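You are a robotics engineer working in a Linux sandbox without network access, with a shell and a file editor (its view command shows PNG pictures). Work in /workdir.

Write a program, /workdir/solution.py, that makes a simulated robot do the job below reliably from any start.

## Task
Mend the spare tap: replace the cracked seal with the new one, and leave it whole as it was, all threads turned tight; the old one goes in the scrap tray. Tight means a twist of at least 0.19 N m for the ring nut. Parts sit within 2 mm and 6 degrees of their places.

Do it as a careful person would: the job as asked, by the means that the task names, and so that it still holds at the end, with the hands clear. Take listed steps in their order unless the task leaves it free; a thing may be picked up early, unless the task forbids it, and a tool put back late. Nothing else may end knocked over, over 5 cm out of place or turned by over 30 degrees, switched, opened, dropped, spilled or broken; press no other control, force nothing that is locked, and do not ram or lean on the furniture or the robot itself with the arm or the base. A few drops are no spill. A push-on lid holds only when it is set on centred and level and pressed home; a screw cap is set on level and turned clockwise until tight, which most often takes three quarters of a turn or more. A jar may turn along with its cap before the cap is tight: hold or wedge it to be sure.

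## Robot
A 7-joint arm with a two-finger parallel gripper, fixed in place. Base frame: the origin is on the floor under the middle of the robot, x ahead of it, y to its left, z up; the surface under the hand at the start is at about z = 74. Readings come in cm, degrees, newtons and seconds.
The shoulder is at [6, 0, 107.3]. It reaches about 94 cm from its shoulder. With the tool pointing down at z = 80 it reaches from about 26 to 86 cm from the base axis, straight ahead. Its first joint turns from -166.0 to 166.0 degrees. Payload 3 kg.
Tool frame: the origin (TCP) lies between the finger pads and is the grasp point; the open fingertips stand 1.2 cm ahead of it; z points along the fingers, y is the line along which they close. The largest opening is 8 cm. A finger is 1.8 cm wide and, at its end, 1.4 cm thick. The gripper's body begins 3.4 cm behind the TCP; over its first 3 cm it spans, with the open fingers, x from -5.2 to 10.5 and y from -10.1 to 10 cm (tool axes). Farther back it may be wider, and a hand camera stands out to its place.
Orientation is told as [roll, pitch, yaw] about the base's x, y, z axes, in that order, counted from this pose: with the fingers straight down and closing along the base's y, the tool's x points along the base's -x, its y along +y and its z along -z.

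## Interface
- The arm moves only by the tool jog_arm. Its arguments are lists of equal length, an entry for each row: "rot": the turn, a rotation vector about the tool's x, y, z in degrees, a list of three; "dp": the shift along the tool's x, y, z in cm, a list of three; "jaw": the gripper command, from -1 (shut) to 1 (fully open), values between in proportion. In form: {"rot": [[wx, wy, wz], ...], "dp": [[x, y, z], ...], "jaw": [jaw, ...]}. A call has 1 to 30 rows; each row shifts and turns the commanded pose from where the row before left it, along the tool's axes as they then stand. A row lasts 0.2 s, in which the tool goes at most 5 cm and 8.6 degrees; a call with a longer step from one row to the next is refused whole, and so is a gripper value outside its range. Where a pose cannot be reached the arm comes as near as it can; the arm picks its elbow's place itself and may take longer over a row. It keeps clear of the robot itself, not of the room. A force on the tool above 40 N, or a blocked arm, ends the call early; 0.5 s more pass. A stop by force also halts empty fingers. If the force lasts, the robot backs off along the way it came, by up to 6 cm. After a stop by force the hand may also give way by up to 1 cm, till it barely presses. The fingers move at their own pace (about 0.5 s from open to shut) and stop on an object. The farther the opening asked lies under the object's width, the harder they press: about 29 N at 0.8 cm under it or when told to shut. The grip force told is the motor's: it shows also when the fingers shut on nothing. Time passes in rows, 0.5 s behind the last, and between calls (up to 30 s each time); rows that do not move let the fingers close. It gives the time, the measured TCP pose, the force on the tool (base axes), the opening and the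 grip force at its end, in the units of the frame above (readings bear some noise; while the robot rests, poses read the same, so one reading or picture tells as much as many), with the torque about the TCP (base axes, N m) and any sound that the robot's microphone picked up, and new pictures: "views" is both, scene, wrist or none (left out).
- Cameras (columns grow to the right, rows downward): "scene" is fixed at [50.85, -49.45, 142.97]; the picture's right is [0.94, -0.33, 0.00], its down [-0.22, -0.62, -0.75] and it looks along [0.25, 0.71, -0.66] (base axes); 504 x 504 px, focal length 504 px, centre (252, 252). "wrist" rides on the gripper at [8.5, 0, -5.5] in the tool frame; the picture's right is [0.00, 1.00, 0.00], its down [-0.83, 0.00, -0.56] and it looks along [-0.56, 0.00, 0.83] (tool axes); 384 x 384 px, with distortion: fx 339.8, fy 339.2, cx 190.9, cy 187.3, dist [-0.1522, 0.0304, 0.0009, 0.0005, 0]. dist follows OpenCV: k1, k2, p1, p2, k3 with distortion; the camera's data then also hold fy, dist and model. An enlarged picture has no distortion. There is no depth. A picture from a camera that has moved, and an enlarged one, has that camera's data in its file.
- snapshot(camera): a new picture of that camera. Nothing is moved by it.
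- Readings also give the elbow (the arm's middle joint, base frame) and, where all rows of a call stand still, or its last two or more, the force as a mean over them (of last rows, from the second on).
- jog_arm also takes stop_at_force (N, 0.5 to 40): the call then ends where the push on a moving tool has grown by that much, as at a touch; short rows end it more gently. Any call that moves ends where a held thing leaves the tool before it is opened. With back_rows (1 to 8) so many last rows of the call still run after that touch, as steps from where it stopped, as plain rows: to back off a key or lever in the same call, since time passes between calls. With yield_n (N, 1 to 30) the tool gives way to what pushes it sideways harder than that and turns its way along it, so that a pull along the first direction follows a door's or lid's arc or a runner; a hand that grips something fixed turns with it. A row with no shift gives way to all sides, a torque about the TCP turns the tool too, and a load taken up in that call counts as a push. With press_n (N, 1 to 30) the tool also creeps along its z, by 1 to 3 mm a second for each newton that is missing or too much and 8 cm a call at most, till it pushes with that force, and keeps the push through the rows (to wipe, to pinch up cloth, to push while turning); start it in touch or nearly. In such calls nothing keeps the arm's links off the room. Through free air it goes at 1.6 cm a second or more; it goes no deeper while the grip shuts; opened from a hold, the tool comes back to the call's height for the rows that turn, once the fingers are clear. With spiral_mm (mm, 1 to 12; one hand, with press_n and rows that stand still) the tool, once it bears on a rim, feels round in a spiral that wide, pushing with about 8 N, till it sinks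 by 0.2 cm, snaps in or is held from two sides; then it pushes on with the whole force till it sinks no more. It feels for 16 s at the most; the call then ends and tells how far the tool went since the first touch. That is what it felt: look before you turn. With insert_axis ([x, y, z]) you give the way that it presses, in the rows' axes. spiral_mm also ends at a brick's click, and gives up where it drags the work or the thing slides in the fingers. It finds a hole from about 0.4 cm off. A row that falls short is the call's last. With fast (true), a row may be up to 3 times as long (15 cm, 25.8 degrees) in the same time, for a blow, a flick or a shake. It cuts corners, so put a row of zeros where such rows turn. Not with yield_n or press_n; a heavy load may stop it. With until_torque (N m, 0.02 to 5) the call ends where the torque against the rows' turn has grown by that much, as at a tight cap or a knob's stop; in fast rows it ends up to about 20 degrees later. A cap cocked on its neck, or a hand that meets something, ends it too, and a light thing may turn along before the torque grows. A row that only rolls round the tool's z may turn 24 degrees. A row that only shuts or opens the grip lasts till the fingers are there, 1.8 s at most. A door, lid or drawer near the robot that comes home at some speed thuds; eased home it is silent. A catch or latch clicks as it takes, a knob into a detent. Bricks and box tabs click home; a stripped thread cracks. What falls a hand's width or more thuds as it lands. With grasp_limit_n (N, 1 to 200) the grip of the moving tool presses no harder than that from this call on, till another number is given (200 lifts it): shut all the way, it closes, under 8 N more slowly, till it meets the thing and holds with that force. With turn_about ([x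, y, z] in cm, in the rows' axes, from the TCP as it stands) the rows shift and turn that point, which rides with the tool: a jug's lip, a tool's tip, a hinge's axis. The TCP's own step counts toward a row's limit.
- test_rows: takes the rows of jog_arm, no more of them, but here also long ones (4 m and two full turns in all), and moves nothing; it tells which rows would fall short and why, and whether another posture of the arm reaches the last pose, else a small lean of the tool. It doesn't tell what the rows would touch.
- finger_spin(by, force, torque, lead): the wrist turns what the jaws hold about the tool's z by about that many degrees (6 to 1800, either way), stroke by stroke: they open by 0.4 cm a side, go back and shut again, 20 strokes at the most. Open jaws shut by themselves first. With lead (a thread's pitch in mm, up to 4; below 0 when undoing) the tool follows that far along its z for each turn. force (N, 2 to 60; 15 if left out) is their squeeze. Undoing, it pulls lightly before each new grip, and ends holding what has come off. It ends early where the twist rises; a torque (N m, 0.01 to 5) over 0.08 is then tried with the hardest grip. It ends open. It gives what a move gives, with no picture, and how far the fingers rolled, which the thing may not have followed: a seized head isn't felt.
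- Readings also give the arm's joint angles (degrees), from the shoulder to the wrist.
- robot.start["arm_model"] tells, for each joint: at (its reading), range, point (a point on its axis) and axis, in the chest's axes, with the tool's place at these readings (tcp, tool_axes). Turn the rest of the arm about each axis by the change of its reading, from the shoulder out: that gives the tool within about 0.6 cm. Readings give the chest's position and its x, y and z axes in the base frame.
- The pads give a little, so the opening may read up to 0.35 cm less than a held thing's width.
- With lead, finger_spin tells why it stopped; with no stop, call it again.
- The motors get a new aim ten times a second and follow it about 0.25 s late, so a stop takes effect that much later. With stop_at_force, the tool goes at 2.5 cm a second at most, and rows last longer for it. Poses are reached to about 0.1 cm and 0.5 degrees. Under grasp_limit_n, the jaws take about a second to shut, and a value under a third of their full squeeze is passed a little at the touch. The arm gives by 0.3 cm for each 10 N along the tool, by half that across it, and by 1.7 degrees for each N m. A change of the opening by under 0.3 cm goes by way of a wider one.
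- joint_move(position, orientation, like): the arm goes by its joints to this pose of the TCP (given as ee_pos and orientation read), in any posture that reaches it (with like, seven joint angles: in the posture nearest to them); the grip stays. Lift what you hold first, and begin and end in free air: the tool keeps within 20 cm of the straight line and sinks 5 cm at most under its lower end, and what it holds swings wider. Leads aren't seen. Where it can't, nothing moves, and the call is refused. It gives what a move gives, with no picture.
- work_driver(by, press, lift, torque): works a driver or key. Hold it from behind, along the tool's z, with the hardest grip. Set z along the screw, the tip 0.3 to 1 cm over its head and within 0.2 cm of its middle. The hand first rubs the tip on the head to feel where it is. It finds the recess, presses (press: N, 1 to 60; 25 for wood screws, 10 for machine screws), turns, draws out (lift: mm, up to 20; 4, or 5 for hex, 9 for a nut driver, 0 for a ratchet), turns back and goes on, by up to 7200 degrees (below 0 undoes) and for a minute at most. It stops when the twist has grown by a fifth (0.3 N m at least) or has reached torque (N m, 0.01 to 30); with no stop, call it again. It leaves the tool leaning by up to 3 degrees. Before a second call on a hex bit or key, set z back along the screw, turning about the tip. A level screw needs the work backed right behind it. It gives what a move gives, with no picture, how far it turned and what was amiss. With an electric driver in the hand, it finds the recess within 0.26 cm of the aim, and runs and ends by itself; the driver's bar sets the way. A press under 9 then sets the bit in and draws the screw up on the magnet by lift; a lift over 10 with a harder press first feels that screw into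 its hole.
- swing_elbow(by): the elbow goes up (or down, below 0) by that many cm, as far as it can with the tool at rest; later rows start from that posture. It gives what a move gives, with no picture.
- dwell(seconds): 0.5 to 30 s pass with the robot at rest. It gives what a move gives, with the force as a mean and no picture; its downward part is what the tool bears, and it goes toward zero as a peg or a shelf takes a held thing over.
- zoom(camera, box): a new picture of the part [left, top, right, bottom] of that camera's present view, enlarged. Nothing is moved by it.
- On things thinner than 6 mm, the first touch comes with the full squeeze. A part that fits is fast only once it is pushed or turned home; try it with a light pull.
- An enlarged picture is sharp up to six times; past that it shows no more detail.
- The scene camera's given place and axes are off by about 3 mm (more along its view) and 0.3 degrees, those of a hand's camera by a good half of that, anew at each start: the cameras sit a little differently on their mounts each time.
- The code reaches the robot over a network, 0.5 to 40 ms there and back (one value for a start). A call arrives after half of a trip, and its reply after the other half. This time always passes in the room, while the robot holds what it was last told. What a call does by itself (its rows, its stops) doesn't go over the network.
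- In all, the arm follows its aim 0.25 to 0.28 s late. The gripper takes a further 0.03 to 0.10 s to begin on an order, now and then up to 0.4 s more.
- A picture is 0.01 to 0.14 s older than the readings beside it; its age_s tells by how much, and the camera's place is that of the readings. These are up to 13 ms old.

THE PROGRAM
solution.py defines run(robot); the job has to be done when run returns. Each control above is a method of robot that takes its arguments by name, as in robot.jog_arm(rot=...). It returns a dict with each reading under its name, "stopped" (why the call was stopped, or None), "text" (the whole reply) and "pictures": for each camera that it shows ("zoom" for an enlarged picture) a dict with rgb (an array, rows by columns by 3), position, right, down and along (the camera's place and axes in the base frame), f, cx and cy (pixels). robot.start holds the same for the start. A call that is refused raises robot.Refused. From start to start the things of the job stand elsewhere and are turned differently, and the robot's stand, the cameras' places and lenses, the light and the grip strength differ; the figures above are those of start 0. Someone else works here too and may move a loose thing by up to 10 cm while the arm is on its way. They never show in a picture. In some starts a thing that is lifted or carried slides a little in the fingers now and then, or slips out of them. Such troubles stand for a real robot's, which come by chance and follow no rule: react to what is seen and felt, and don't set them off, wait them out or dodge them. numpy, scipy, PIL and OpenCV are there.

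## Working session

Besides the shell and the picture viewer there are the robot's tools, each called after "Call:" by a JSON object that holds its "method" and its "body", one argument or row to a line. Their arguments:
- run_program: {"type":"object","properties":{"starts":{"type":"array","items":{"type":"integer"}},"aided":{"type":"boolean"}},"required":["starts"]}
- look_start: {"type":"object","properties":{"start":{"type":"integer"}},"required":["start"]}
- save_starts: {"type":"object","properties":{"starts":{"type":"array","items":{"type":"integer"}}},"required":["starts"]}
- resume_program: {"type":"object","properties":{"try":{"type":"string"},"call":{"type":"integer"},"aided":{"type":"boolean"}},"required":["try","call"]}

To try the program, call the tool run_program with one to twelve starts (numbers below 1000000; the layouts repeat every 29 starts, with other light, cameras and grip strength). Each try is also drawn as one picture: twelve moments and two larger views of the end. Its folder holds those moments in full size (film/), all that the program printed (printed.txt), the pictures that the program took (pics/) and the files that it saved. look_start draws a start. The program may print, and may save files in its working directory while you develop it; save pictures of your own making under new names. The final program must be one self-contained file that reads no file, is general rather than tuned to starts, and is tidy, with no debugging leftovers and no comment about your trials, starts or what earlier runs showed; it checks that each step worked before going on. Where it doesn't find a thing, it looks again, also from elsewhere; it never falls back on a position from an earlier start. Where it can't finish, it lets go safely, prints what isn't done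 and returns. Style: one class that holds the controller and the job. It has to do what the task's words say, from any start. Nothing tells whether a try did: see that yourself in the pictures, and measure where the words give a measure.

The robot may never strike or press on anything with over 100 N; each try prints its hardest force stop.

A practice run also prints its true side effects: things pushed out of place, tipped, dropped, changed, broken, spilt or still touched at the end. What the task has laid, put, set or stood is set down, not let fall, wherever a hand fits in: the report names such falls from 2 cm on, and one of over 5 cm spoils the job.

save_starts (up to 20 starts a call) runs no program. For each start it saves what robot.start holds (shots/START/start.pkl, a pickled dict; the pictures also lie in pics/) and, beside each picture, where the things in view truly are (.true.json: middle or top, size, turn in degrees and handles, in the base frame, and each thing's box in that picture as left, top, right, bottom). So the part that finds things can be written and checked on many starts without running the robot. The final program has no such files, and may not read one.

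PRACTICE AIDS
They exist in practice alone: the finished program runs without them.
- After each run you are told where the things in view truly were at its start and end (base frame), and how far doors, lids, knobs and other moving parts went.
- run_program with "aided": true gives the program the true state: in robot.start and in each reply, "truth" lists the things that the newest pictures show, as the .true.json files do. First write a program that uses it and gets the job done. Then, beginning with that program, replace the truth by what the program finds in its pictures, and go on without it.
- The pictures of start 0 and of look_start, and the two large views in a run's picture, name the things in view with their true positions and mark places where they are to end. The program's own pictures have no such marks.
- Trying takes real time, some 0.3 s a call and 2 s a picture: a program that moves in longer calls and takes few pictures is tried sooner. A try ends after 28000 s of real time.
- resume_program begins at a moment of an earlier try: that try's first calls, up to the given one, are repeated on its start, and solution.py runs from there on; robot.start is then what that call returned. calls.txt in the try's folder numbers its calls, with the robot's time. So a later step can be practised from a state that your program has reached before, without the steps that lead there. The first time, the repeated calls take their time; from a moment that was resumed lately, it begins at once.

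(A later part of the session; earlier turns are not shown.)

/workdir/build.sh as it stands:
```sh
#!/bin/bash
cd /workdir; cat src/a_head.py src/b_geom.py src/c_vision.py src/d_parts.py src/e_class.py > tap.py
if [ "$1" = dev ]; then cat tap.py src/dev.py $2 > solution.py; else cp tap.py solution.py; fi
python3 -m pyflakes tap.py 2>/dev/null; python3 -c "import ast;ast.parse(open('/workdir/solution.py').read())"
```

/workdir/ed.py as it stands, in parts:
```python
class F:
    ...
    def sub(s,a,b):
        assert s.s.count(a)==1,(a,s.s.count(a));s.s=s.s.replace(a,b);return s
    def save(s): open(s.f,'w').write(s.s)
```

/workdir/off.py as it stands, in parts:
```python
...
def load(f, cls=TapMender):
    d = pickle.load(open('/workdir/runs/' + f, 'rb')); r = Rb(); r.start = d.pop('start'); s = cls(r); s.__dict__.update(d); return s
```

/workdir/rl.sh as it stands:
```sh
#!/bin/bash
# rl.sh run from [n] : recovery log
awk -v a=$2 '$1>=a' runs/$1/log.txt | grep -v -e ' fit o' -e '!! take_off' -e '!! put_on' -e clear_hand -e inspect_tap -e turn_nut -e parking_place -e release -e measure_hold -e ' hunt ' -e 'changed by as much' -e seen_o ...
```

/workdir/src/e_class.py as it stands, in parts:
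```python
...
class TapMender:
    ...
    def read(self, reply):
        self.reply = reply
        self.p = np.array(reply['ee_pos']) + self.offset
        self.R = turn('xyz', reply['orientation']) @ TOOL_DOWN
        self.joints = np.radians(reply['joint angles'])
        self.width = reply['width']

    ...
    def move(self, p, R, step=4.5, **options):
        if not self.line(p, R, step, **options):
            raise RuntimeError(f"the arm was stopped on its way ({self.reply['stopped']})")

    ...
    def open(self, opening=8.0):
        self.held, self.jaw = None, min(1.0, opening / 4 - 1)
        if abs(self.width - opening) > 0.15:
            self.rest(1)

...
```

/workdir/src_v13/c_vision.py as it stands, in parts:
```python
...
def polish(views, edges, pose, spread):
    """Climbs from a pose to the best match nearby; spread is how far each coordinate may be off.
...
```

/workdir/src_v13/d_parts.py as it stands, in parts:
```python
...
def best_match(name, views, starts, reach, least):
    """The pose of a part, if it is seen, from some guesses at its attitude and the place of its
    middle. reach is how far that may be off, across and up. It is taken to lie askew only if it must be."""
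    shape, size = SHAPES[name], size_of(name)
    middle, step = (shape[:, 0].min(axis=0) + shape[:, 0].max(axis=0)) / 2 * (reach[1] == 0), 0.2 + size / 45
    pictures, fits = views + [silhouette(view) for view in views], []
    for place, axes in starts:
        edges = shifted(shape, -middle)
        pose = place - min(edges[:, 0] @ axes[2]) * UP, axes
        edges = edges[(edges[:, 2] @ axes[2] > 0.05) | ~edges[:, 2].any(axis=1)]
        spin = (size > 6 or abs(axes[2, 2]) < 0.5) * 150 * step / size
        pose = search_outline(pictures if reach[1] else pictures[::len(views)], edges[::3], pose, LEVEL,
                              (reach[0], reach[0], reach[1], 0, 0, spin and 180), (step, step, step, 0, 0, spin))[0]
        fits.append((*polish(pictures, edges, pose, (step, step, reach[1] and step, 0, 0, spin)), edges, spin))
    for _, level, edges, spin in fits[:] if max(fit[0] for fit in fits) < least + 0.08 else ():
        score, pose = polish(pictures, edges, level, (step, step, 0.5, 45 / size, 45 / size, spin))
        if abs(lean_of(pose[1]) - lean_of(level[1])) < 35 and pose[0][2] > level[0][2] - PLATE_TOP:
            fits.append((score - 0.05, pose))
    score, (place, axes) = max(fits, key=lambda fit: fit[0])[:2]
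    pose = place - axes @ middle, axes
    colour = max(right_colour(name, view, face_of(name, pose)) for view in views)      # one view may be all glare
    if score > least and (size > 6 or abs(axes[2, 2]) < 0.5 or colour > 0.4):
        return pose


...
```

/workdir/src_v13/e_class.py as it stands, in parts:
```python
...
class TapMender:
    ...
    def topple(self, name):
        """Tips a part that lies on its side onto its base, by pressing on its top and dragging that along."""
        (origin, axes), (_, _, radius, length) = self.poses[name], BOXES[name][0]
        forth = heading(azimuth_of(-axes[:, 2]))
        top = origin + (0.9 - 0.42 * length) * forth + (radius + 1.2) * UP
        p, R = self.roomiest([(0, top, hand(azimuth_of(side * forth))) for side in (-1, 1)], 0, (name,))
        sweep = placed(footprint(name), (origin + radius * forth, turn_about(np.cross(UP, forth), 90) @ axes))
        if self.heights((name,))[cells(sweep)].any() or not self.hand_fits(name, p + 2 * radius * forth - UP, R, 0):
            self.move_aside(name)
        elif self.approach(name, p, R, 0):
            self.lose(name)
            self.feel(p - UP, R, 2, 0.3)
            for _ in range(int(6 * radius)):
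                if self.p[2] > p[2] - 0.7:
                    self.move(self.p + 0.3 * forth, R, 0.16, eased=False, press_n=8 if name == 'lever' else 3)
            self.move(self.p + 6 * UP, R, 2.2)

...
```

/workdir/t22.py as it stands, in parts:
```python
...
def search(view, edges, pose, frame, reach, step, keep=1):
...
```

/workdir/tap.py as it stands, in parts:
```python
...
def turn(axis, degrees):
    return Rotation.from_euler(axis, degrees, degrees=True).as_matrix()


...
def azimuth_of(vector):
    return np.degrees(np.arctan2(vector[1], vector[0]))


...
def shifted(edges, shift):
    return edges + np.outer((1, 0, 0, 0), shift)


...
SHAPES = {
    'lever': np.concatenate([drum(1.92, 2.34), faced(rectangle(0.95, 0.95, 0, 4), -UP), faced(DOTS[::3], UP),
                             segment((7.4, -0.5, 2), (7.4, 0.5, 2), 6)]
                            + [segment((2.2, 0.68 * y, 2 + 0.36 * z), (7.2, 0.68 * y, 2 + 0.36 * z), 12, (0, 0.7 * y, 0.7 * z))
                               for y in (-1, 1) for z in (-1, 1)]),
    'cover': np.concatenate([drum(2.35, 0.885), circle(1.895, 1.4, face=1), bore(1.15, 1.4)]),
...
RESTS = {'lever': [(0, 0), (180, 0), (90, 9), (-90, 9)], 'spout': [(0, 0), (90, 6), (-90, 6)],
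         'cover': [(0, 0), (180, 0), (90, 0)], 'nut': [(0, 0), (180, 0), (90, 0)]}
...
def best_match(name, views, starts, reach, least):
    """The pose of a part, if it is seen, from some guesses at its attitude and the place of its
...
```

View /workdir/tmp/m.png

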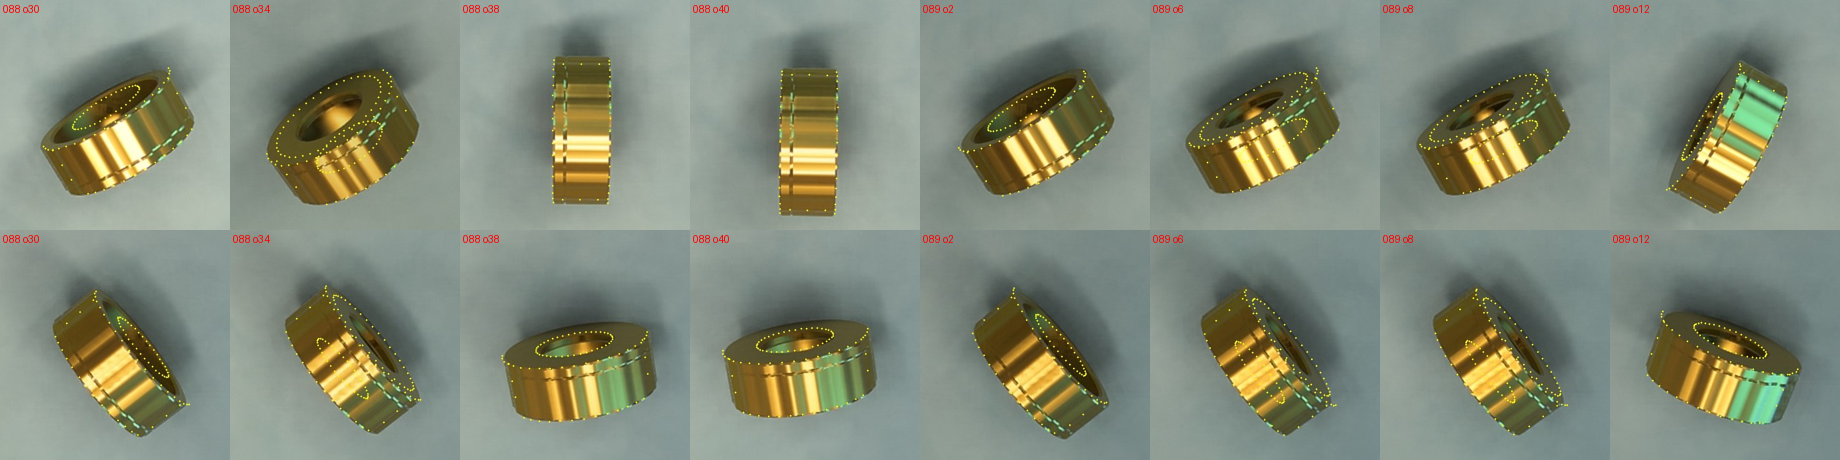

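```bash
cd /workdir; sed -n '/^def match/,/^def search/p' src/c_vision.py; cat > t53.py <<'E'
from off import *
import re, glob, sys
from multiprocessing import Pool
items=[]
for f in sorted(glob.glob('runs/*/log.txt')):
    L=open(f).read().split('\n')
    for a,b in zip(L,L[1:]):
        m=re.search(r'match (nut|cover) \[(\d+), (\d+)\]',a)
        if m and 'lean 90' in b and ' True ' in b and 'tilt 90' in b:
            spot=np.array(re.search(r'\[([^\]]*)\]',b).group(1).split(),float); az=float(re.search(r'az (\S+)',b).group(1))
            items.append((f.split('/')[1],m.group(1),int(m.group(2)),int(m.group(3)),spot,az,a.split()[-1]))
def go(it):
    run,name,i,j,spot,az,o=it
    try: views=[pickle.load(open(f'runs/{run}/v{k:03d}.pkl','rb')) for k in (i,j)]
    except Exception as e: return ''
    pose=best_match(name,views,[(spot,turn('xy',r)) for r in RESTS[name]],(4,0),0.35)
    shape=SHAPES[name]; middle=(shape[:,0].min(0)+shape[:,0].max(0))/2; place=pose[0]+pose[1]@middle
    out=[]
    for e in (shape, shape[abs(shape[:,2,2])>0.99]):
        for blur in (0.1,):
            out.append([round(float(polish(views,shifted(e,-middle),(place,w),(0.05,0.05,0,0,0,2))[0]),2) for w in (pose[1],turn('z',180)@pose[1])])
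    return f'{run} {name} {o} az {az} now {azimuth_of(pose[1][:,0]):.0f} {out}'
with Pool(4) as p:
    for r in p.map(go,items): print(r)
E
time python3 t53.py
```

```text
def match(views, edges, poses, tolerance):
    """How well, from 0 to 1, a part's edges lie on those in the pictures, at each of many poses."""
    scores = np.zeros(len(poses[0]))
    for view in views:
        scale = view['focal'][0] / np.linalg.norm(poses[0].mean(axis=0) - view['origin'])
        gradient = colour_gradient(view, max(1.0, 0.45 * scale * tolerance))
        for chunk in np.array_split(np.arange(len(scores)), 1 + len(scores) // 2000):
            pixels, normals, shown = outline_pixels(view, edges, (poses[0][chunk], poses[1][chunk]))
            contrast = edge_contrast(gradient, pixels, normals)
            scores[chunk] += np.sum(shown * contrast / (contrast + 0.15), axis=1) / np.maximum(shown.sum(axis=1), len(edges) / 2)
    return scores / len(views)


def search_outline(views, edges, pose, frame, reach, step, keep=1):
033_start10 nut o041 az 91.7 now 92 [[0.47, 0.4], [0.4, 0.34]]
033_start27 nut o039 az -158.4 now -158 [[0.54, 0.39], [0.38, 0.29]]
046_start1017 nut o019 az -31.8 now -32 [[0.35, 0.31], [0.2, 0.16]]
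088_start5000 cover o016 az 155.2 now 155 [[0.24, 0.19], [0.2, 0.23]]
088_start5000 nut o030 az -77.2 now -77 [[0.33, 0.5], [0.35, 0.43]]
088_start5000 nut o034 az 103.9 now 104 [[0.36, 0.53], [0.27, 0.47]]
088_start5000 nut o038 az -17.6 now -18 [[0.41, 0.34], [0.18, 0.17]]
088_start5000 nut o040 az -18.3 now -19 [[0.41, 0.33], [0.25, 0.17]]
089_start5000 nut o002 az -78.7 now -79 [[0.37, 0.49], [0.31, 0.42]]
089_start5000 nut o006 az 103.9 now 104 [[0.39, 0.51], [0.32, 0.49]]
089_start5000 nut o008 az 103.7 now 104 [[0.4, 0.5], [0.31, 0.47]]
089_start5000 nut o012 az -49.0 now -49 [[0.54, 0.4], [0.49, 0.32]]
real	0m23.248s
user	0m37.351s
sys	0m6.002s
```

```bash
cd /workdir; cp src_v13/e_class.py src/e_class.py; cat > tmp/e.py <<'E'
from ed import F
F('d_parts.py').sub('''    pose = place - axes @ middle, axes
''', '''    if size < 6 and abs(axes[2, 2]) < 0.5:      # only its faces tell which way round a ring stands on its edge
        axes = max((axes, turn('z', 180) @ axes),
                   key=lambda way: polish(views, shifted(shape, -middle), (place, way), (0.05, 0.05, 0, 0, 0, 2))[0])
    pose = place - axes @ middle, axes
''').save()
F('e_class.py').sub('''by pressing on its top and dragging that along."""''', '''by pressing on its top and dragging that along until it sinks."""''').save()
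E
PYTHONPATH=.:$PYTHONPATH python3 tmp/e.py; echo "ATTEMPTS=1" > tmp/p3.py; ./res.sh 088_start5000/st04_293.pkl 4 tmp/p3.py
```

```text
(no output)
```

Call:
{"method": "resume_program", "body": {
  "try": "088_start5000",
  "call": 293,
  "aided": true
}}

```text
start 5000: the program ran to its end; ended at 537 s after 18 calls; force stops 1, the hardest at 40 N; side effects: none; picture: runs/090_start5000/film.png
truly, at the start (base frame, cm): tap body middle [70.2, 22.4, 82.2], turned -51.0 degrees; new seal middle [51.5, -0.4, 74.5], turned -95.0 degrees; tap spout middle [65.4, 18.5, 82.7], turned -51.0 degrees; glide ring middle [70.2, 22.4, 85.0], turned -51.0 degrees; cover ring middle [70.2, 22.4, 87.9], turned -51.0 degrees; tap lever middle [68.0, 20.7, 90.0], turned -51.0 degrees; ring nut middle [70.2, 22.4, 86.4], turned -51.0 degrees; cracked seal middle [70.2, 22.4, 79.0], turned -51.0 degrees; scrap top [70.2, -4.2, 74.4], turned -36.0 degrees
truly, at the end (base frame, cm): tap body middle [70.2, 22.4, 82.2], turned -51.0 degrees; new seal middle [51.5, -0.4, 74.5], turned -95.0 degrees; tap spout middle [65.4, 18.6, 82.6], turned -51.0 degrees; glide ring middle [70.2, 22.4, 85.1], turned -50.0 degrees; ring nut middle [53.5, -17.0, 76.4], turned -78.0 degrees; cracked seal middle [70.3, 22.5, 79.0], turned -51.0 degrees; scrap top [70.2, -4.2, 74.4], turned -36.0 degrees; soap bottle middle [60.0, -34.0, 79.4], turned -90.0 degrees; scrap tray middle [70.2, -4.2, 75.2], turned -36.0 degrees; parts rack middle [71.0, -43.0, 77.0], turned -90.0 degrees
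Trying to take off the nut: the arm was stopped on its way (stopped in row 2: the force on the tool passed its limit at 40 N (the readings are from after the stop); the commanded pose is now the measured one)
Not done: take off the nut
```

```bash
cd /workdir; ./build.sh; ./rl.sh $(ls runs | tail -1) 0 90 | grep -v -e new_things -e ' match ' -e lay_out | head -30
```

```text
 514.1 examine nut [ 53.5 -16.25 74. ] True [ 52.59 -16.46 76.31] az 101.1 lean 90 TRUE [53.3, -16.2, 76.4] yaw 101.0 tilt 90 [73.5, 79.2] 
 534.3 STOP [ 51.8 -16.57 79.81] [-0.8, 0.2, 0.5] [0.0, -0.04, 0.0] 0.0 stopped in row 2: the force on the tool passed its limit at 40 N (the 
 534.3 !! topple RuntimeError('the arm was stopped on its way (stopped in row 2: the force on the tool passed its limit at 40 N (the read
```

```bash
cd /workdir; grep -v " fit o" runs/090_start5000/log.txt | sed -E 's/  +/ /g' | cut -c1-200; tail -9 runs/090_start5000/calls.txt
```

```text
 508.1 new_things v1 [[53.5, -16.2, 74.0], [81.5, 9.1, 74.0], [83.7, -39.3, 74.0]] 
 514.1 match nut [2, 3] 0.23/0 0.20/180 0.56/90 0.36/90 0.49/90 o002
 514.1 examine nut [ 53.5 -16.25 74. ] True [ 52.59 -16.46 76.31] az 101.1 lean 90 TRUE [53.3, -16.2, 76.4] yaw 101.0 tilt 90 [73.5, 79.2] [2.5s]
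 514.1 hunt nut [ 52.59 -16.46 76.31] az 101.1 TRUE [53.3, -16.2, 76.4] yaw 101.0 tilt 90 [73.5, 79.2] [2.7s]
 532.1 STOP [ 52.35 -16.47 79.8 ] [0.1, 0.3, 0.2] [0.03, 0.03, 0.01] 0.0 stopped in row 29: the force on the tool changed by as much as was ask
 534.3 STOP [ 51.8 -16.57 79.81] [-0.8, 0.2, 0.5] [0.0, -0.04, 0.0] 0.0 stopped in row 2: the force on the tool passed its limit at 40 N (the 
 534.3 !! topple RuntimeError('the arm was stopped on its way (stopped in row 2: the force on the tool passed its limit at 40 N (the read
 534.3 !! take_off RuntimeError('the arm was stopped on its way (stopped in row 2: the force on the tool passed its limit at 40 N (the read
 536.9 clear_hand 
303 514.1 s zoom
304 522.4 s jog_arm
305 524.1 s joint_move
306 525.8 s jog_arm
307 532.1 s jog_arm
308 533.0 s jog_arm
309 534.3 s jog_arm
310 535.0 s jog_arm
311 536.9 s jog_arm
```

```bash
cd /workdir; cat > tmp/e.py <<'E'
from ed import F
F('e_class.py').sub('''            for _ in range(int(6 * radius)):
                if self.p[2] > p[2] - 0.7:
                    self.move(self.p + 0.3 * forth, R, 0.16, eased=False, press_n=8 if name == 'lever' else 3)
''', '''            press, pieces = (8, 11) if name == 'lever' else (3, 1)
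            for _ in range(pieces):
                if self.p[2] > p[2] - 0.7:
                    self.move(self.p + 1.75 * radius / pieces * forth, R, 0.16, eased=False, press_n=press)
''').sub('''by pressing on its top and dragging that along until it sinks."""''', '''by pressing on its top and dragging that along.
        A ring is swept over in one go; the lever has to be followed further, until the fingers sink."""''').save()
E
PYTHONPATH=.:$PYTHONPATH python3 tmp/e.py; ./res.sh 088_start5000/st04_293.pkl 4 tmp/p3.py
```

```text
(no output)
```

Call:
{"method": "resume_program", "body": {
  "try": "088_start5000",
  "call": 293,
  "aided": true
}}

```text
start 5000: the program ran to its end; ended at 665 s after 97 calls; force stops 0; side effects: none; picture: runs/091_start5000/film.png
truly, at the start (base frame, cm): tap body middle [70.2, 22.4, 82.2], turned -51.0 degrees; new seal middle [51.5, -0.4, 74.5], turned -95.0 degrees; tap spout middle [65.4, 18.5, 82.7], turned -51.0 degrees; glide ring middle [70.2, 22.4, 85.0], turned -51.0 degrees; cover ring middle [70.2, 22.4, 87.9], turned -51.0 degrees; tap lever middle [68.0, 20.7, 90.0], turned -51.0 degrees; ring nut middle [70.2, 22.4, 86.4], turned -51.0 degrees; cracked seal middle [70.2, 22.4, 79.0], turned -51.0 degrees; scrap top [70.2, -4.2, 74.4], turned -36.0 degrees
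truly, at the end (base frame, cm): tap body middle [70.2, 22.4, 82.2], turned -51.0 degrees; new seal middle [51.5, -0.4, 74.5], turned -95.0 degrees; tap spout middle [65.4, 18.6, 82.6], turned -51.0 degrees; cover ring middle [52.8, 28.7, 74.7], turned -65.0 degrees; ring nut middle [58.2, -11.7, 74.8], turned -177.0 degrees; cracked seal middle [70.3, 22.5, 79.0], turned -51.0 degrees; scrap top [70.2, -4.2, 74.4], turned -36.0 degrees; scrap tray middle [70.2, -4.2, 75.2], turned -36.0 degrees; leaflet middle [95.8, 8.7, 87.3], turned -83.0 degrees
The tap is whole again with its new seal, and the old seal lies in the tray.
```

```bash
cd /workdir; ./build.sh; ./rl.sh $(ls runs | tail -1) 0 90 | grep -v -e new_things -e ' match ' -e lay_out | head -30
```

```text
 514.0 examine nut [ 53.5 -16.25 74. ] True [ 52.57 -16.46 76.31] az 101.8 lean 90 TRUE [53.3, -16.2, 76.4] yaw 101.0 tilt 90 [73.5, 79.2] 
 540.0 topple nut 
 550.7 examine nut [ 56.25 -15.75 74. ] True [ 56.37 -15.74 75.69] az 0.0 lean 180 TRUE [56.3, -15.7, 74.8] yaw 22.0 tilt 180 [74.0, 75.7] 
 565.2 seize nut w 4.59 tcp [ 56.14 -15.76 75.66] F [-0.7, 0.1, 0.3] q [-14, 32, -2, 127, 119, 18, -143] 
 590.5 turn_over nut 
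 601.8 examine nut [ 53.75 -13.25 74. ] True [ 54.37 -13.02 76.31] az -75.9 lean 90 TRUE [53.5, -13.4, 76.3] yaw 102.0 tilt 90 [73.5, 79.1] 
 626.4 topple nut 
 636.7 examine nut [ 55.25 -13. 74. ] True [ 55.44 -12.95 74. ] az 0.0 lean 0 TRUE [55.3, -12.9, 74.8] yaw -177.0 tilt 0 [74.0, 75.7] 
 643.2 confirm nut True [ 55.44 -12.94 74. ] az 0.0 TRUE [55.3, -12.9, 74.8] yaw -177.0 tilt 0 [74.0, 75.7] 
 662.8 confirm nut True [ 58.35 -11.65 74. ] az 30.3 TRUE [58.2, -11.7, 74.8] yaw -177.0 tilt 0 [74.0, 75.7] 
 662.8 take_off nut ===== 
```

```bash
cd /workdir; ./build.sh; cp solution.py solution_v14.txt; rm -rf src_v14; cp -r src src_v14; md5sum solution.py; wc -l solution.py; echo "--comments"; grep -n "#" solution.py | grep -v -e '# ----' | cut -c1-170; echo "--suspicious"; grep -n -i -E "pickle|truth|debug|trial|imwrite|\.save\(|TODO|[^._a-z]open\(" solution.py; echo "--unused"; python3 - <<'E'
import ast,re
src=open('/workdir/solution.py').read(); t=ast.parse(src)
names=[n.name for n in ast.walk(t) if isinstance(n,ast.FunctionDef)]+[x.id for n in t.body if isinstance(n,ast.Assign) for g in n.targets for x in ast.walk(g) if isinstance(x,ast.Name)]
print([n for n in names if len(re.findall(r'\b'+n+r'\b',src))<2], max(map(len,src.split('\n'))), [n.name for n in t.body if isinstance(n,ast.ClassDef)])
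E
```

```text
934de23784c48c755cf7bc97e3105146  solution.py
1955 solution.py
--comments
18:CAMERA = np.array([8.5, 0.0, -5.5])             # the hand camera's place in the tool frame
19:SIGHT = np.array([-0.5627, 0.0, 0.8266])        # and the way it looks
21:LEFTMOST = 85                                   # the bearing past which a raised hand nears the robot's mast
22:EASY_REACH, FULL_REACH = 79, 90                 # from the shoulder to the table, with the hand upright and leaned
23:CELL = 0.5                                      # of the room map
24:MAP_MARGIN = 2.0                                # how much larger than life things may be on it
26:ATTEMPTS = 8                                    # at each step of the job
288:# Heights over the table.
291:MOUTH = (13.7, 0, 2.3)                          # the middle of the pipe's downturned end, in the spout's frame
292:PITCH = 0.15                                    # of the nut's thread
293:LEVER_SAG = 3.2                                 # how far its handle's weight tips it on the stem
294:STROKE = (-75, 165)                             # the hand's turns from the arm's bearing that bound a stroke
296:TIGHT = 0.19                                    # N m
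297:STIFFNESS = 67                                  # of the arm across the tool, N / cm
311:# Edges of the parts that hold however they lie, and the attitudes in which they come to rest.
326:# How a part that lies upside down is turned over: the height of the point that is gripped, that point in
327:# the tool frame, and how far the hand leans, first back and then ahead.
330:# Places by which a part can be pinched however it lies: the middle, the opening, and by how
331:# many degrees the fingers may be turned from square to its handle or pipe.
337:# seat: height of the underside on the tap; entry: where it first fits closely on the way down;
338:# grasp: the TCP in the part's frame; width, squeeze: opening and force of the grip;
339:# edges: its outline on the table or tap, and held: as the hand camera sees it in the fingers;
340:# face: radius and height of the top; colour: bounds on that top's warmth and greenness;
341:# boxes: (from x, to x, half width, top) for the room map.
365:# Views of the lever's dots that tie the camera to the tool: the hand's turn from the arm's
366:# bearing, its lean outward and sideways, and the dots' place in the tool frame.
417:    if size < 6 and abs(axes[2, 2]) < 0.5:      # only its faces tell which way round a ring stands on its edge
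421:    colour = max(right_colour(name, view, face_of(name, pose)) for view in views)      # one view may be all glare
588:        self.mount = np.zeros(6)        # the hand camera's shift and turn from its given place
589:        self.offsets = []               # the TCP as the camera's place gives it, less the TCP as read
592:        self.poses = {}                 # where the things were last seen or put
593:        self.lost = set()               # the parts that are not where they were
594:        self.dressed = True             # whether the glide ring is known to lie squarely on the spout
595:        self.swivelled = False          # whether the spout has been swung aside on the tap
596:        self.held = None                # the name of the thing in the hand
597:        self.grip = None                # the opening that it is held at
598:        self.in_hand = None             # its pose in the tool frame
599:        self.bare = None                # map cells seen as bare table
600:        self.kept_free = []             # tool poses that nothing may be parked in the way of
601:        self.balks = []                 # tool poses that the hand could not come down to
602:        self.strange = None             # heights of the things that are not of this job
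603:        self.litter = []                # places where a hunt saw something lying
604:        self.side = 0                   # the hand's turn for a hunt's close views; changed after a vain hunt
987:        inland = 23 if self.held == 'lever' else 14     # the lever tumbles far if it falls
1889:                    axes = turned       # it is round, and not worth a long swing of the wrist
--suspicious
817:    def open(self, opening=8.0):
--unused
['run', '__init__'] 133 ['TapMender']
```

Call:
{"method": "run_program", "body": {
  "starts": [6003,6004,6005,6006,6007,6008,6009,6010,6011,6012,6013,6014]
}}

```text
start 6003: the program ran to its end; ended at 621 s after 407 calls; force stops 0; side effects: none; picture: runs/092_start6003/film.png
truly, at the start (base frame, cm): tap body middle [76.7, 27.7, 82.2], turned -39.0 degrees; new seal middle [69.3, -14.1, 74.5], turned -44.0 degrees; tap spout middle [72.7, 22.9, 82.7], turned -39.0 degrees; glide ring middle [76.6, 27.7, 85.0], turned -39.0 degrees; cover ring middle [76.7, 27.7, 87.9], turned -39.0 degrees; tap lever middle [74.9, 25.6, 90.0], turned -39.0 degrees; ring nut middle [76.7, 27.7, 86.4], turned -39.0 degrees; cracked seal middle [76.7, 27.7, 79.0], turned -39.0 degrees; scrap top [71.7, 8.6, 74.4], turned 107.0 degrees; soap bottle middle [65.0, -29.0, 79.4], turned -90.0 degrees; pump collar middle [56.0, -32.0, 75.4], turned -90.0 degrees; pump head middle [56.1, -41.5, 75.1], turned -90.0 degrees; sponge fin middle [72.2, -40.5, 79.9], turned -90.0 degrees; pump spring middle [73.0, -35.3, 76.7], turned -90.0 degrees; neck seal middle [64.0, -40.0, 74.4], turned -90.0 degrees
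truly, at the end (base frame, cm): tap body middle [76.7, 27.8, 82.2], turned -39.0 degrees; new seal middle [76.7, 27.8, 79.0], turned -28.0 degrees; tap spout middle [72.7, 23.1, 82.7], turned -40.0 degrees; glide ring middle [76.7, 27.8, 85.0], turned -40.0 degrees; cover ring middle [76.7, 27.8, 87.9], turned -39.0 degrees; tap lever middle [74.9, 25.6, 90.0], turned -39.0 degrees; ring nut middle [76.7, 27.8, 86.4], turned -25.0 degrees; cracked seal middle [71.4, 9.3, 74.9], turned -68.0 degrees; scrap top [71.7, 8.6, 74.4], turned 107.0 degrees; scrap tray middle [71.7, 8.6, 75.2], turned 107.0 degrees; leaflet middle [103.9, 10.2, 87.3], turned -93.0 degrees
Trying to put back the lever: the hand met something on its way down to the lever
The tap is whole again with its new seal, and the old seal lies in the tray.

start 6004: the program ran to its end; ended at 575 s after 370 calls; force stops 0; side effects: none; picture: runs/092_start6004/film.png
truly, at the start (base frame, cm): tap body middle [66.1, 26.8, 82.2], turned -121.0 degrees; new seal middle [68.5, 3.3, 74.5], turned 135.0 degrees; tap spout middle [60.8, 30.0, 82.7], turned -121.0 degrees; glide ring middle [66.0, 26.8, 85.0], turned -121.0 degrees; cover ring middle [66.1, 26.8, 87.9], turned -121.0 degrees; tap lever middle [63.7, 28.2, 90.0], turned -121.0 degrees; ring nut middle [66.1, 26.8, 86.4], turned -121.0 degrees; cracked seal middle [66.1, 26.8, 79.0], turned -121.0 degrees; scrap top [48.4, 15.0, 74.4], turned 179.0 degrees; scrap tray middle [48.4, 15.0, 75.2], turned 179.0 degrees; soap bottle middle [55.0, -29.0, 79.4], turned -90.0 degrees
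truly, at the end (base frame, cm): tap body middle [66.1, 26.8, 82.2], turned -121.0 degrees; new seal middle [66.1, 26.7, 79.0], turned 137.0 degrees; tap spout middle [60.8, 29.9, 82.7], turned -121.0 degrees; glide ring middle [66.1, 26.7, 85.0], turned -122.0 degrees; cover ring middle [66.1, 26.8, 87.9], turned -122.0 degrees; tap lever middle [63.7, 28.2, 90.0], turned -121.0 degrees; ring nut middle [66.1, 26.8, 86.4], turned -105.0 degrees; cracked seal middle [47.8, 14.4, 74.9], turned -126.0 degrees; scrap top [48.4, 14.9, 74.4], turned 179.0 degrees; scrap tray middle [48.4, 14.9, 75.2], turned 179.0 degrees; leaflet middle [91.4, 23.5, 87.3], turned -91.0 degrees
The tap is whole again with its new seal, and the old seal lies in the tray.

start 6005: the program ran to its end; ended at 593 s after 395 calls; force stops 0; side effects: none; picture: runs/092_start6005/film.png
truly, at the start (base frame, cm): tap body middle [74.7, 8.5, 82.2], turned -93.0 degrees; new seal middle [61.6, -10.3, 74.5], turned 31.0 degrees; tap spout middle [68.5, 8.8, 82.7], turned -93.0 degrees; glide ring middle [74.7, 8.5, 85.0], turned -93.0 degrees; cover ring middle [74.7, 8.5, 87.9], turned -93.0 degrees; tap lever middle [72.0, 8.6, 90.0], turned -93.0 degrees; ring nut middle [74.7, 8.5, 86.4], turned -93.0 degrees; cracked seal middle [74.7, 8.5, 79.0], turned -93.0 degrees; scrap top [74.4, -12.0, 74.4], turned 107.0 degrees
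truly, at the end (base frame, cm): tap body middle [74.7, 8.5, 82.2], turned -93.0 degrees; new seal middle [74.7, 8.5, 79.0], turned -60.0 degrees; tap spout middle [68.6, 8.9, 82.7], turned -94.0 degrees; glide ring middle [74.8, 8.4, 85.0], turned -95.0 degrees; cover ring middle [74.7, 8.5, 87.9], turned -94.0 degrees; tap lever middle [72.0, 8.6, 90.0], turned -93.0 degrees; ring nut middle [74.7, 8.5, 86.4], turned 152.0 degrees; cracked seal middle [74.4, -11.3, 74.9], turned -96.0 degrees; scrap top [74.4, -12.1, 74.4], turned 107.0 degrees; scrap tray middle [74.4, -12.1, 75.2], turned 107.0 degrees; leaflet middle [97.0, -1.1, 87.3], turned -95.0 degrees
The tap is whole again with its new seal, and the old seal lies in the tray.

start 6006: the program ran to its end; ended at 700 s after 467 calls; force stops 0; side effects: none; picture: runs/092_start6006/film.png
truly, at the start (base frame, cm): tap body middle [64.4, 17.5, 82.2], turned -24.0 degrees; new seal middle [45.5, -3.1, 74.5], turned 83.0 degrees; tap spout middle [61.9, 11.9, 82.7], turned -24.0 degrees; glide ring middle [64.4, 17.5, 85.0], turned -24.0 degrees; cover ring middle [64.4, 17.5, 87.9], turned -24.0 degrees; tap lever middle [63.3, 15.0, 90.0], turned -24.0 degrees; ring nut middle [64.4, 17.5, 86.4], turned -24.0 degrees; cracked seal middle [64.4, 17.5, 79.0], turned -24.0 degrees; scrap top [67.4, -0.6, 74.4], turned -167.0 degrees; scrap tray middle [67.4, -0.6, 75.2], turned -167.0 degrees
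truly, at the end (base frame, cm): tap body middle [64.4, 17.5, 82.2], turned -24.0 degrees; new seal middle [64.5, 17.6, 79.0], turned 123.0 degrees; tap spout middle [61.8, 12.0, 82.7], turned -26.0 degrees; glide ring middle [64.5, 17.6, 85.0], turned -26.0 degrees; cover ring middle [64.4, 17.6, 87.9], turned -24.0 degrees; tap lever middle [63.3, 15.0, 90.0], turned -24.0 degrees; ring nut middle [64.4, 17.5, 86.4], turned -31.0 degrees; cracked seal middle [67.3, 1.0, 74.9], turned 72.0 degrees; scrap top [67.2, 0.3, 74.4], turned -166.0 degrees; scrap tray middle [67.2, 0.3, 75.2], turned -166.0 degrees; leaflet middle [88.5, 15.0, 87.3], turned -96.0 degrees
Trying to put the old seal in the tray: the floor of the tray was not felt where it should be
The tap is whole again with its new seal, and the old seal lies in the tray.

start 6007: the program ran to its end; ended at 1121 s after 701 calls; force stops 0; side effects: none; picture: runs/092_start6007/film.png
truly, at the start (base frame, cm): tap body middle [66.6, 19.5, 82.2], turned -127.0 degrees; new seal middle [55.2, -0.2, 74.5], turned 50.0 degrees; tap spout middle [61.6, 23.2, 82.7], turned -127.0 degrees; glide ring middle [66.6, 19.5, 85.0], turned -127.0 degrees; cover ring middle [66.6, 19.5, 87.9], turned -127.0 degrees; tap lever middle [64.4, 21.1, 90.0], turned -127.0 degrees; ring nut middle [66.6, 19.5, 86.4], turned -127.0 degrees; cracked seal middle [66.6, 19.5, 79.0], turned -127.0 degrees; scrap top [68.8, -6.2, 74.4], turned -59.0 degrees; scrap tray middle [68.8, -6.2, 75.2], turned -59.0 degrees
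truly, at the end (base frame, cm): tap body middle [66.6, 19.5, 82.2], turned -127.0 degrees; new seal middle [66.6, 19.4, 79.0], turned 64.0 degrees; tap spout middle [61.7, 23.1, 82.7], turned -127.0 degrees; glide ring middle [66.6, 19.4, 85.0], turned -52.0 degrees; cover ring middle [66.6, 19.5, 87.9], turned -127.0 degrees; tap lever middle [64.4, 21.1, 90.0], turned -127.0 degrees; ring nut middle [66.6, 19.5, 86.4], turned 81.0 degrees; cracked seal middle [68.4, -5.9, 74.9], turned -130.0 degrees; scrap top [68.8, -6.3, 74.4], turned -59.0 degrees; leaflet middle [91.8, 10.5, 87.3], turned -86.0 degrees; scrap tray middle [68.8, -6.3, 75.2], turned -59.0 degrees
Trying to take off the lever: the lever left the fingers
Trying to take off the lever: the fingers shut on nothing instead of on the lever
Trying to take off the lever: the lever left the fingers
Trying to put back the spout: the spout left the fingers
The tap is whole again with its new seal, and the old seal lies in the tray.

start 6008: the program ran to its end; ended at 605 s after 418 calls; force stops 0; side effects: none; picture: runs/092_start6008/film.png
truly, at the start (base frame, cm): tap body middle [68.1, 20.5, 82.2], turned -145.0 degrees; new seal middle [51.6, 1.3, 74.5], turned 147.0 degrees; tap spout middle [64.5, 25.6, 82.7], turned -145.0 degrees; glide ring middle [68.1, 20.6, 85.0], turned -145.0 degrees; cover ring middle [68.1, 20.5, 87.9], turned -145.0 degrees; tap lever middle [66.5, 22.8, 90.0], turned -145.0 degrees; ring nut middle [68.1, 20.5, 86.4], turned -145.0 degrees; cracked seal middle [68.1, 20.5, 79.0], turned -145.0 degrees; scrap top [64.9, -6.2, 74.4], turned -117.0 degrees
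truly, at the end (base frame, cm): tap body middle [68.1, 20.5, 82.2], turned -145.0 degrees; new seal middle [68.2, 20.5, 79.0], turned 168.0 degrees; tap spout middle [64.5, 25.5, 82.7], turned -144.0 degrees; glide ring middle [68.1, 20.4, 85.0], turned -145.0 degrees; cover ring middle [68.1, 20.5, 87.9], turned -145.0 degrees; tap lever middle [66.5, 22.8, 90.0], turned -145.0 degrees; ring nut middle [68.1, 20.5, 86.4], turned 60.0 degrees; cracked seal middle [64.7, -5.9, 74.9], turned -153.0 degrees; scrap top [64.9, -6.2, 74.4], turned -117.0 degrees; leaflet middle [97.3, 17.5, 87.3], turned -83.0 degrees; scrap tray middle [64.9, -6.2, 75.2], turned -117.0 degrees
The tap is whole again with its new seal, and the old seal lies in the tray.

start 6009: the program ran to its end; ended at 578 s after 379 calls; force stops 0; side effects: none; picture: runs/092_start6009/film.png
truly, at the start (base frame, cm): tap body middle [76.6, 3.7, 82.2], turned -122.0 degrees; new seal middle [57.7, 11.7, 74.5], turned 100.0 degrees; tap spout middle [71.4, 7.0, 82.7], turned -122.0 degrees; glide ring middle [76.6, 3.7, 85.0], turned -122.0 degrees; cover ring middle [76.6, 3.7, 87.9], turned -122.0 degrees; tap lever middle [74.3, 5.2, 90.0], turned -122.0 degrees; ring nut middle [76.6, 3.7, 86.4], turned -122.0 degrees; cracked seal middle [76.6, 3.7, 79.0], turned -122.0 degrees; scrap top [71.2, -21.3, 74.4], turned -69.0 degrees; pump collar middle [56.0, -42.0, 75.4], turned -90.0 degrees; soap bottle middle [65.0, -39.0, 79.4], turned -90.0 degrees; pump head middle [56.1, -51.5, 75.1], turned -90.0 degrees
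truly, at the end (base frame, cm): tap body middle [76.7, 3.7, 82.2], turned -122.0 degrees; new seal middle [76.6, 3.7, 79.0], turned 89.0 degrees; tap spout middle [71.5, 6.9, 82.7], turned -123.0 degrees; glide ring middle [76.7, 3.6, 85.0], turned -123.0 degrees; cover ring middle [76.7, 3.7, 87.9], turned -121.0 degrees; tap lever middle [74.3, 5.1, 90.0], turned -122.0 degrees; ring nut middle [76.7, 3.7, 86.4], turned 142.0 degrees; cracked seal middle [70.9, -20.5, 74.9], turned -142.0 degrees; scrap top [71.2, -21.2, 74.4], turned -69.0 degrees; leaflet middle [99.9, -3.6, 87.3], turned -95.0 degrees; scrap tray middle [71.2, -21.2, 75.2], turned -69.0 degrees
The tap is whole again with its new seal, and the old seal lies in the tray.

start 6010: the program ran to its end; ended at 632 s after 413 calls; force stops 0; side effects: none; picture: runs/092_start6010/film.png
truly, at the start (base frame, cm): tap body middle [9.0, 69.9, 82.2], turned -100.0 degrees; new seal middle [14.8, 49.7, 74.5], turned 22.0 degrees; tap spout middle [2.9, 71.0, 82.7], turned -100.0 degrees; glide ring middle [8.9, 70.0, 85.0], turned -100.0 degrees; cover ring middle [9.0, 69.9, 87.9], turned -100.0 degrees; tap lever middle [6.2, 70.4, 90.0], turned -100.0 degrees; ring nut middle [9.0, 69.9, 86.4], turned -100.0 degrees; cracked seal middle [9.0, 69.9, 79.0], turned -100.0 degrees; scrap top [28.8, 61.8, 74.4], turned -57.0 degrees
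truly, at the end (base frame, cm): tap body middle [9.0, 69.9, 82.2], turned -99.0 degrees; new seal middle [9.0, 69.9, 79.0], turned 65.0 degrees; tap spout middle [3.0, 71.0, 82.7], turned -100.0 degrees; glide ring middle [9.0, 69.9, 85.0], turned -101.0 degrees; cover ring middle [9.0, 69.9, 87.9], turned -101.0 degrees; tap lever middle [6.3, 70.4, 90.0], turned -99.0 degrees; ring nut middle [9.0, 69.9, 86.4], turned -166.0 degrees; cracked seal middle [28.2, 61.4, 74.9], turned -132.0 degrees; scrap top [28.9, 61.9, 74.4], turned -57.0 degrees; scrap tray middle [28.9, 61.9, 75.2], turned -57.0 degrees; leaflet middle [32.1, 93.4, 87.3], turned -53.0 degrees
The tap is whole again with its new seal, and the old seal lies in the tray.

start 6011: the program ran to its end; ended at 613 s after 412 calls; force stops 0; side effects: none; picture: runs/092_start6011/film.png
truly, at the start (base frame, cm): tap body middle [52.8, 45.8, 82.2], turned -101.0 degrees; new seal middle [41.5, 25.6, 74.5], turned 12.0 degrees; tap spout middle [46.7, 47.0, 82.7], turned -101.0 degrees; glide ring middle [52.7, 45.8, 85.0], turned -101.0 degrees; cover ring middle [52.8, 45.8, 87.9], turned -101.0 degrees; tap lever middle [50.0, 46.3, 90.0], turned -101.0 degrees; ring nut middle [52.8, 45.8, 86.4], turned -101.0 degrees; cracked seal middle [52.8, 45.8, 79.0], turned -101.0 degrees; scrap top [56.9, 18.1, 74.4], turned -93.0 degrees
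truly, at the end (base frame, cm): tap body middle [52.8, 45.8, 82.2], turned -101.0 degrees; new seal middle [52.7, 45.8, 79.0], turned 9.0 degrees; tap spout middle [46.8, 47.0, 82.7], turned -102.0 degrees; glide ring middle [52.8, 45.7, 85.0], turned -102.0 degrees; cover ring middle [52.8, 45.9, 87.9], turned -102.0 degrees; tap lever middle [50.0, 46.4, 90.0], turned -101.0 degrees; ring nut middle [52.8, 45.8, 86.4], turned -175.0 degrees; cracked seal middle [56.4, 18.5, 74.9], turned -109.0 degrees; scrap top [56.9, 18.1, 74.4], turned -93.0 degrees; leaflet middle [79.1, 44.0, 87.3], turned -105.0 degrees; scrap tray middle [56.9, 18.1, 75.2], turned -93.0 degrees
The tap is whole again with its new seal, and the old seal lies in the tray.

start 6012: the program ran to its end; ended at 780 s after 533 calls; force stops 0; side effects: none; picture: runs/092_start6012/film.png
truly, at the start (base frame, cm): tap body middle [66.9, 21.7, 82.2], turned -72.0 degrees; new seal middle [50.2, 6.6, 74.5], turned -101.0 degrees; tap spout middle [61.0, 19.7, 82.7], turned -72.0 degrees; glide ring middle [66.8, 21.6, 85.0], turned -72.0 degrees; cover ring middle [66.9, 21.7, 87.9], turned -72.0 degrees; tap lever middle [64.2, 20.8, 90.0], turned -72.0 degrees; ring nut middle [66.9, 21.7, 86.4], turned -72.0 degrees; cracked seal middle [66.9, 21.7, 79.0], turned -72.0 degrees; scrap top [66.8, -4.0, 74.4], turned -126.0 degrees; soap bottle middle [60.0, -29.0, 79.4], turned -90.0 degrees; pump collar middle [51.0, -32.0, 75.4], turned -90.0 degrees; scrap tray middle [66.8, -4.0, 75.2], turned -126.0 degrees
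truly, at the end (base frame, cm): tap body middle [66.9, 21.7, 82.2], turned -72.0 degrees; new seal middle [66.9, 21.7, 79.0], turned 161.0 degrees; tap spout middle [61.0, 19.9, 82.7], turned -74.0 degrees; glide ring middle [66.9, 21.6, 85.0], turned -74.0 degrees; cover ring middle [66.9, 21.6, 87.9], turned -72.0 degrees; tap lever middle [64.2, 20.8, 90.0], turned -72.0 degrees; ring nut middle [66.9, 21.7, 86.4], turned 142.0 degrees; cracked seal middle [66.3, -3.3, 74.9], turned -61.0 degrees; scrap top [66.8, -4.0, 74.4], turned -126.0 degrees; scrap tray middle [66.8, -4.0, 75.2], turned -126.0 degrees; leaflet middle [93.4, 16.7, 87.3], turned -96.0 degrees
Trying to take off the lever: the lever left the fingers
Trying to take off the lever: the lever left the fingers
Trying to put back the nut: the fingers shut to 0.0 cm instead of on the nut
The tap is whole again with its new seal, and the old seal lies in the tray.

start 6013: the program ran to its end; ended at 1255 s after 783 calls; force stops 0; side effects: none; picture: runs/092_start6013/film.png
truly, at the start (base frame, cm): tap body middle [71.8, 10.5, 82.2], turned -61.0 degrees; new seal middle [55.7, -10.6, 74.5], turned 96.0 degrees; tap spout middle [66.3, 7.6, 82.7], turned -61.0 degrees; glide ring middle [71.7, 10.5, 85.0], turned -61.0 degrees; cover ring middle [71.8, 10.5, 87.9], turned -61.0 degrees; tap lever middle [69.3, 9.2, 90.0], turned -61.0 degrees; ring nut middle [71.8, 10.5, 86.4], turned -61.0 degrees; cracked seal middle [71.8, 10.5, 79.0], turned -61.0 degrees; scrap top [69.6, -13.0, 74.4], turned 15.0 degrees
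truly, at the end (base frame, cm): tap body middle [71.8, 10.5, 82.2], turned -61.0 degrees; new seal middle [71.8, 10.5, 79.0], turned 28.0 degrees; tap spout middle [66.4, 7.6, 82.7], turned -62.0 degrees; glide ring middle [71.8, 10.5, 85.0], turned -61.0 degrees; cover ring middle [71.7, 10.6, 87.9], turned -66.0 degrees; tap lever middle [69.3, 9.2, 90.0], turned -61.0 degrees; ring nut middle [71.8, 10.5, 86.4], turned 173.0 degrees; cracked seal middle [69.2, -12.5, 74.9], turned -67.0 degrees; scrap top [69.6, -13.0, 74.4], turned 15.0 degrees; scrap tray middle [69.6, -13.0, 75.2], turned 15.0 degrees; leaflet middle [96.3, 8.6, 87.3], turned -79.0 degrees
Trying to take off the spout: the spout left the fingers
Trying to take off the spout: the spout is not to be seen
Trying to take off the spout: the spout is not to be seen
Trying to take off the spout: the spout is not to be seen
The tap is whole again with its new seal, and the old seal lies in the tray.

start 6014: the program ran to its end; ended at 599 s after 389 calls; force stops 0; side effects: none; picture: runs/092_start6014/film.png
truly, at the start (base frame, cm): tap body middle [16.8, 66.2, 82.2], turned -104.0 degrees; new seal middle [28.7, 51.5, 74.5], turned 141.0 degrees; tap spout middle [10.7, 67.6, 82.7], turned -104.0 degrees; glide ring middle [16.7, 66.2, 85.0], turned -104.0 degrees; cover ring middle [16.8, 66.2, 87.9], turned -104.0 degrees; tap lever middle [14.1, 66.8, 90.0], turned -104.0 degrees; ring nut middle [16.8, 66.2, 86.4], turned -104.0 degrees; cracked seal middle [16.8, 66.2, 79.0], turned -104.0 degrees; scrap top [41.2, 60.5, 74.4], turned -34.0 degrees; soap bottle middle [48.8, 36.1, 79.4], turned -45.0 degrees; pump collar middle [44.5, 27.6, 75.4], turned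 -45.0 degrees; pump head middle [51.4, 21.0, 75.1], turned -45.0 degrees; sponge fin middle [62.0, 33.0, 79.9], turned -45.0 degrees; pump spring middle [58.9, 37.3, 76.7], turned -45.0 degrees; neck seal middle [55.9, 27.6, 74.4], turned -45.0 degrees; pump barrel middle [66.8, 37.8, 81.4], turned -45.0 degrees
truly, at the end (base frame, cm): tap body middle [16.8, 66.1, 82.2], turned -104.0 degrees; new seal middle [16.8, 66.1, 79.0], turned 157.0 degrees; tap spout middle [10.8, 67.7, 82.7], turned -105.0 degrees; glide ring middle [16.8, 66.1, 85.0], turned -105.0 degrees; cover ring middle [16.8, 66.1, 87.9], turned -104.0 degrees; tap lever middle [14.1, 66.8, 90.0], turned -104.0 degrees; ring nut middle [16.8, 66.1, 86.4], turned -73.0 degrees; cracked seal middle [40.4, 60.4, 74.9], turned -126.0 degrees; scrap top [41.2, 60.6, 74.4], turned -34.0 degrees; scrap tray middle [41.2, 60.6, 75.2], turned -34.0 degrees
The tap is whole again with its new seal, and the old seal lies in the tray.
```

```bash
cd /workdir && md5sum solution.py solution_v14.txt && wc -l solution.py && python3 -c "import ast;ast.parse(open('solution.py').read());print('ok')" && ls -d runs/092* && ls runs/092_start6013 && grep -n -E "open\(|truth|pickle|imwrite|\.save\(" solution.py
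```

```text
934de23784c48c755cf7bc97e3105146  solution.py
934de23784c48c755cf7bc97e3105146  solution_v14.txt
1955 solution.py
ok
runs/092_start6003
runs/092_start6004
runs/092_start6005
runs/092_start6006
runs/092_start6007
runs/092_start6008
runs/092_start6009
runs/092_start6010
runs/092_start6011
runs/092_start6012
runs/092_start6013
runs/092_start6014
calls.txt
film
film.png
pics
printed.txt
solution.py
817:    def open(self, opening=8.0):
1323:        self.open(8 if self.on_tap(name) and 'seal' in name else self.opening(name))
1392:        self.open(opening)
1429:        self.open(opening)
1516:        self.open(min(8.0, self.width + 2))
1541:        self.open(opening)
1571:            self.open(self.opening('spout'))
1574:            self.open(PARTS['spout']['width'] + 0.4)
1579:            self.open(self.opening('spout'))
1667:        self.open()
1674:            self.open()
1781:            self.open()
1921:        self.open(min(8.0, self.width + 2.5))
```

```bash
cd /workdir && for d in runs/092_*; do echo "== $d"; cat $d/printed.txt | cut -c1-220 | tail -15; done
```

```text
== runs/092_start6003
Trying to put back the lever: the hand met something on its way down to the lever
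The tap is whole again with its new seal, and the old seal lies in the tray.
== runs/092_start6004
The tap is whole again with its new seal, and the old seal lies in the tray.
== runs/092_start6005
The tap is whole again with its new seal, and the old seal lies in the tray.
== runs/092_start6006
Trying to put the old seal in the tray: the floor of the tray was not felt where it should be
The tap is whole again with its new seal, and the old seal lies in the tray.
== runs/092_start6007
Trying to take off the lever: the lever left the fingers
Trying to take off the lever: the fingers shut on nothing instead of on the lever
Trying to take off the lever: the lever left the fingers
Trying to put back the spout: the spout left the fingers
The tap is whole again with its new seal, and the old seal lies in the tray.
== runs/092_start6008
The tap is whole again with its new seal, and the old seal lies in the tray.
== runs/092_start6009
The tap is whole again with its new seal, and the old seal lies in the tray.
== runs/092_start6010
The tap is whole again with its new seal, and the old seal lies in the tray.
== runs/092_start6011
The tap is whole again with its new seal, and the old seal lies in the tray.
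== runs/092_start6012
Trying to take off the lever: the lever left the fingers
Trying to take off the lever: the lever left the fingers
Trying to put back the nut: the fingers shut to 0.0 cm instead of on the nut
The tap is whole again with its new seal, and the old seal lies in the tray.
== runs/092_start6013
Trying to take off the spout: the spout left the fingers
Trying to take off the spout: the spout is not to be seen
Trying to take off the spout: the spout is not to be seen
Trying to take off the spout: the spout is not to be seen
The tap is whole again with its new seal, and the old seal lies in the tray.
== runs/092_start6014
The tap is whole again with its new seal, and the old seal lies in the tray.
```

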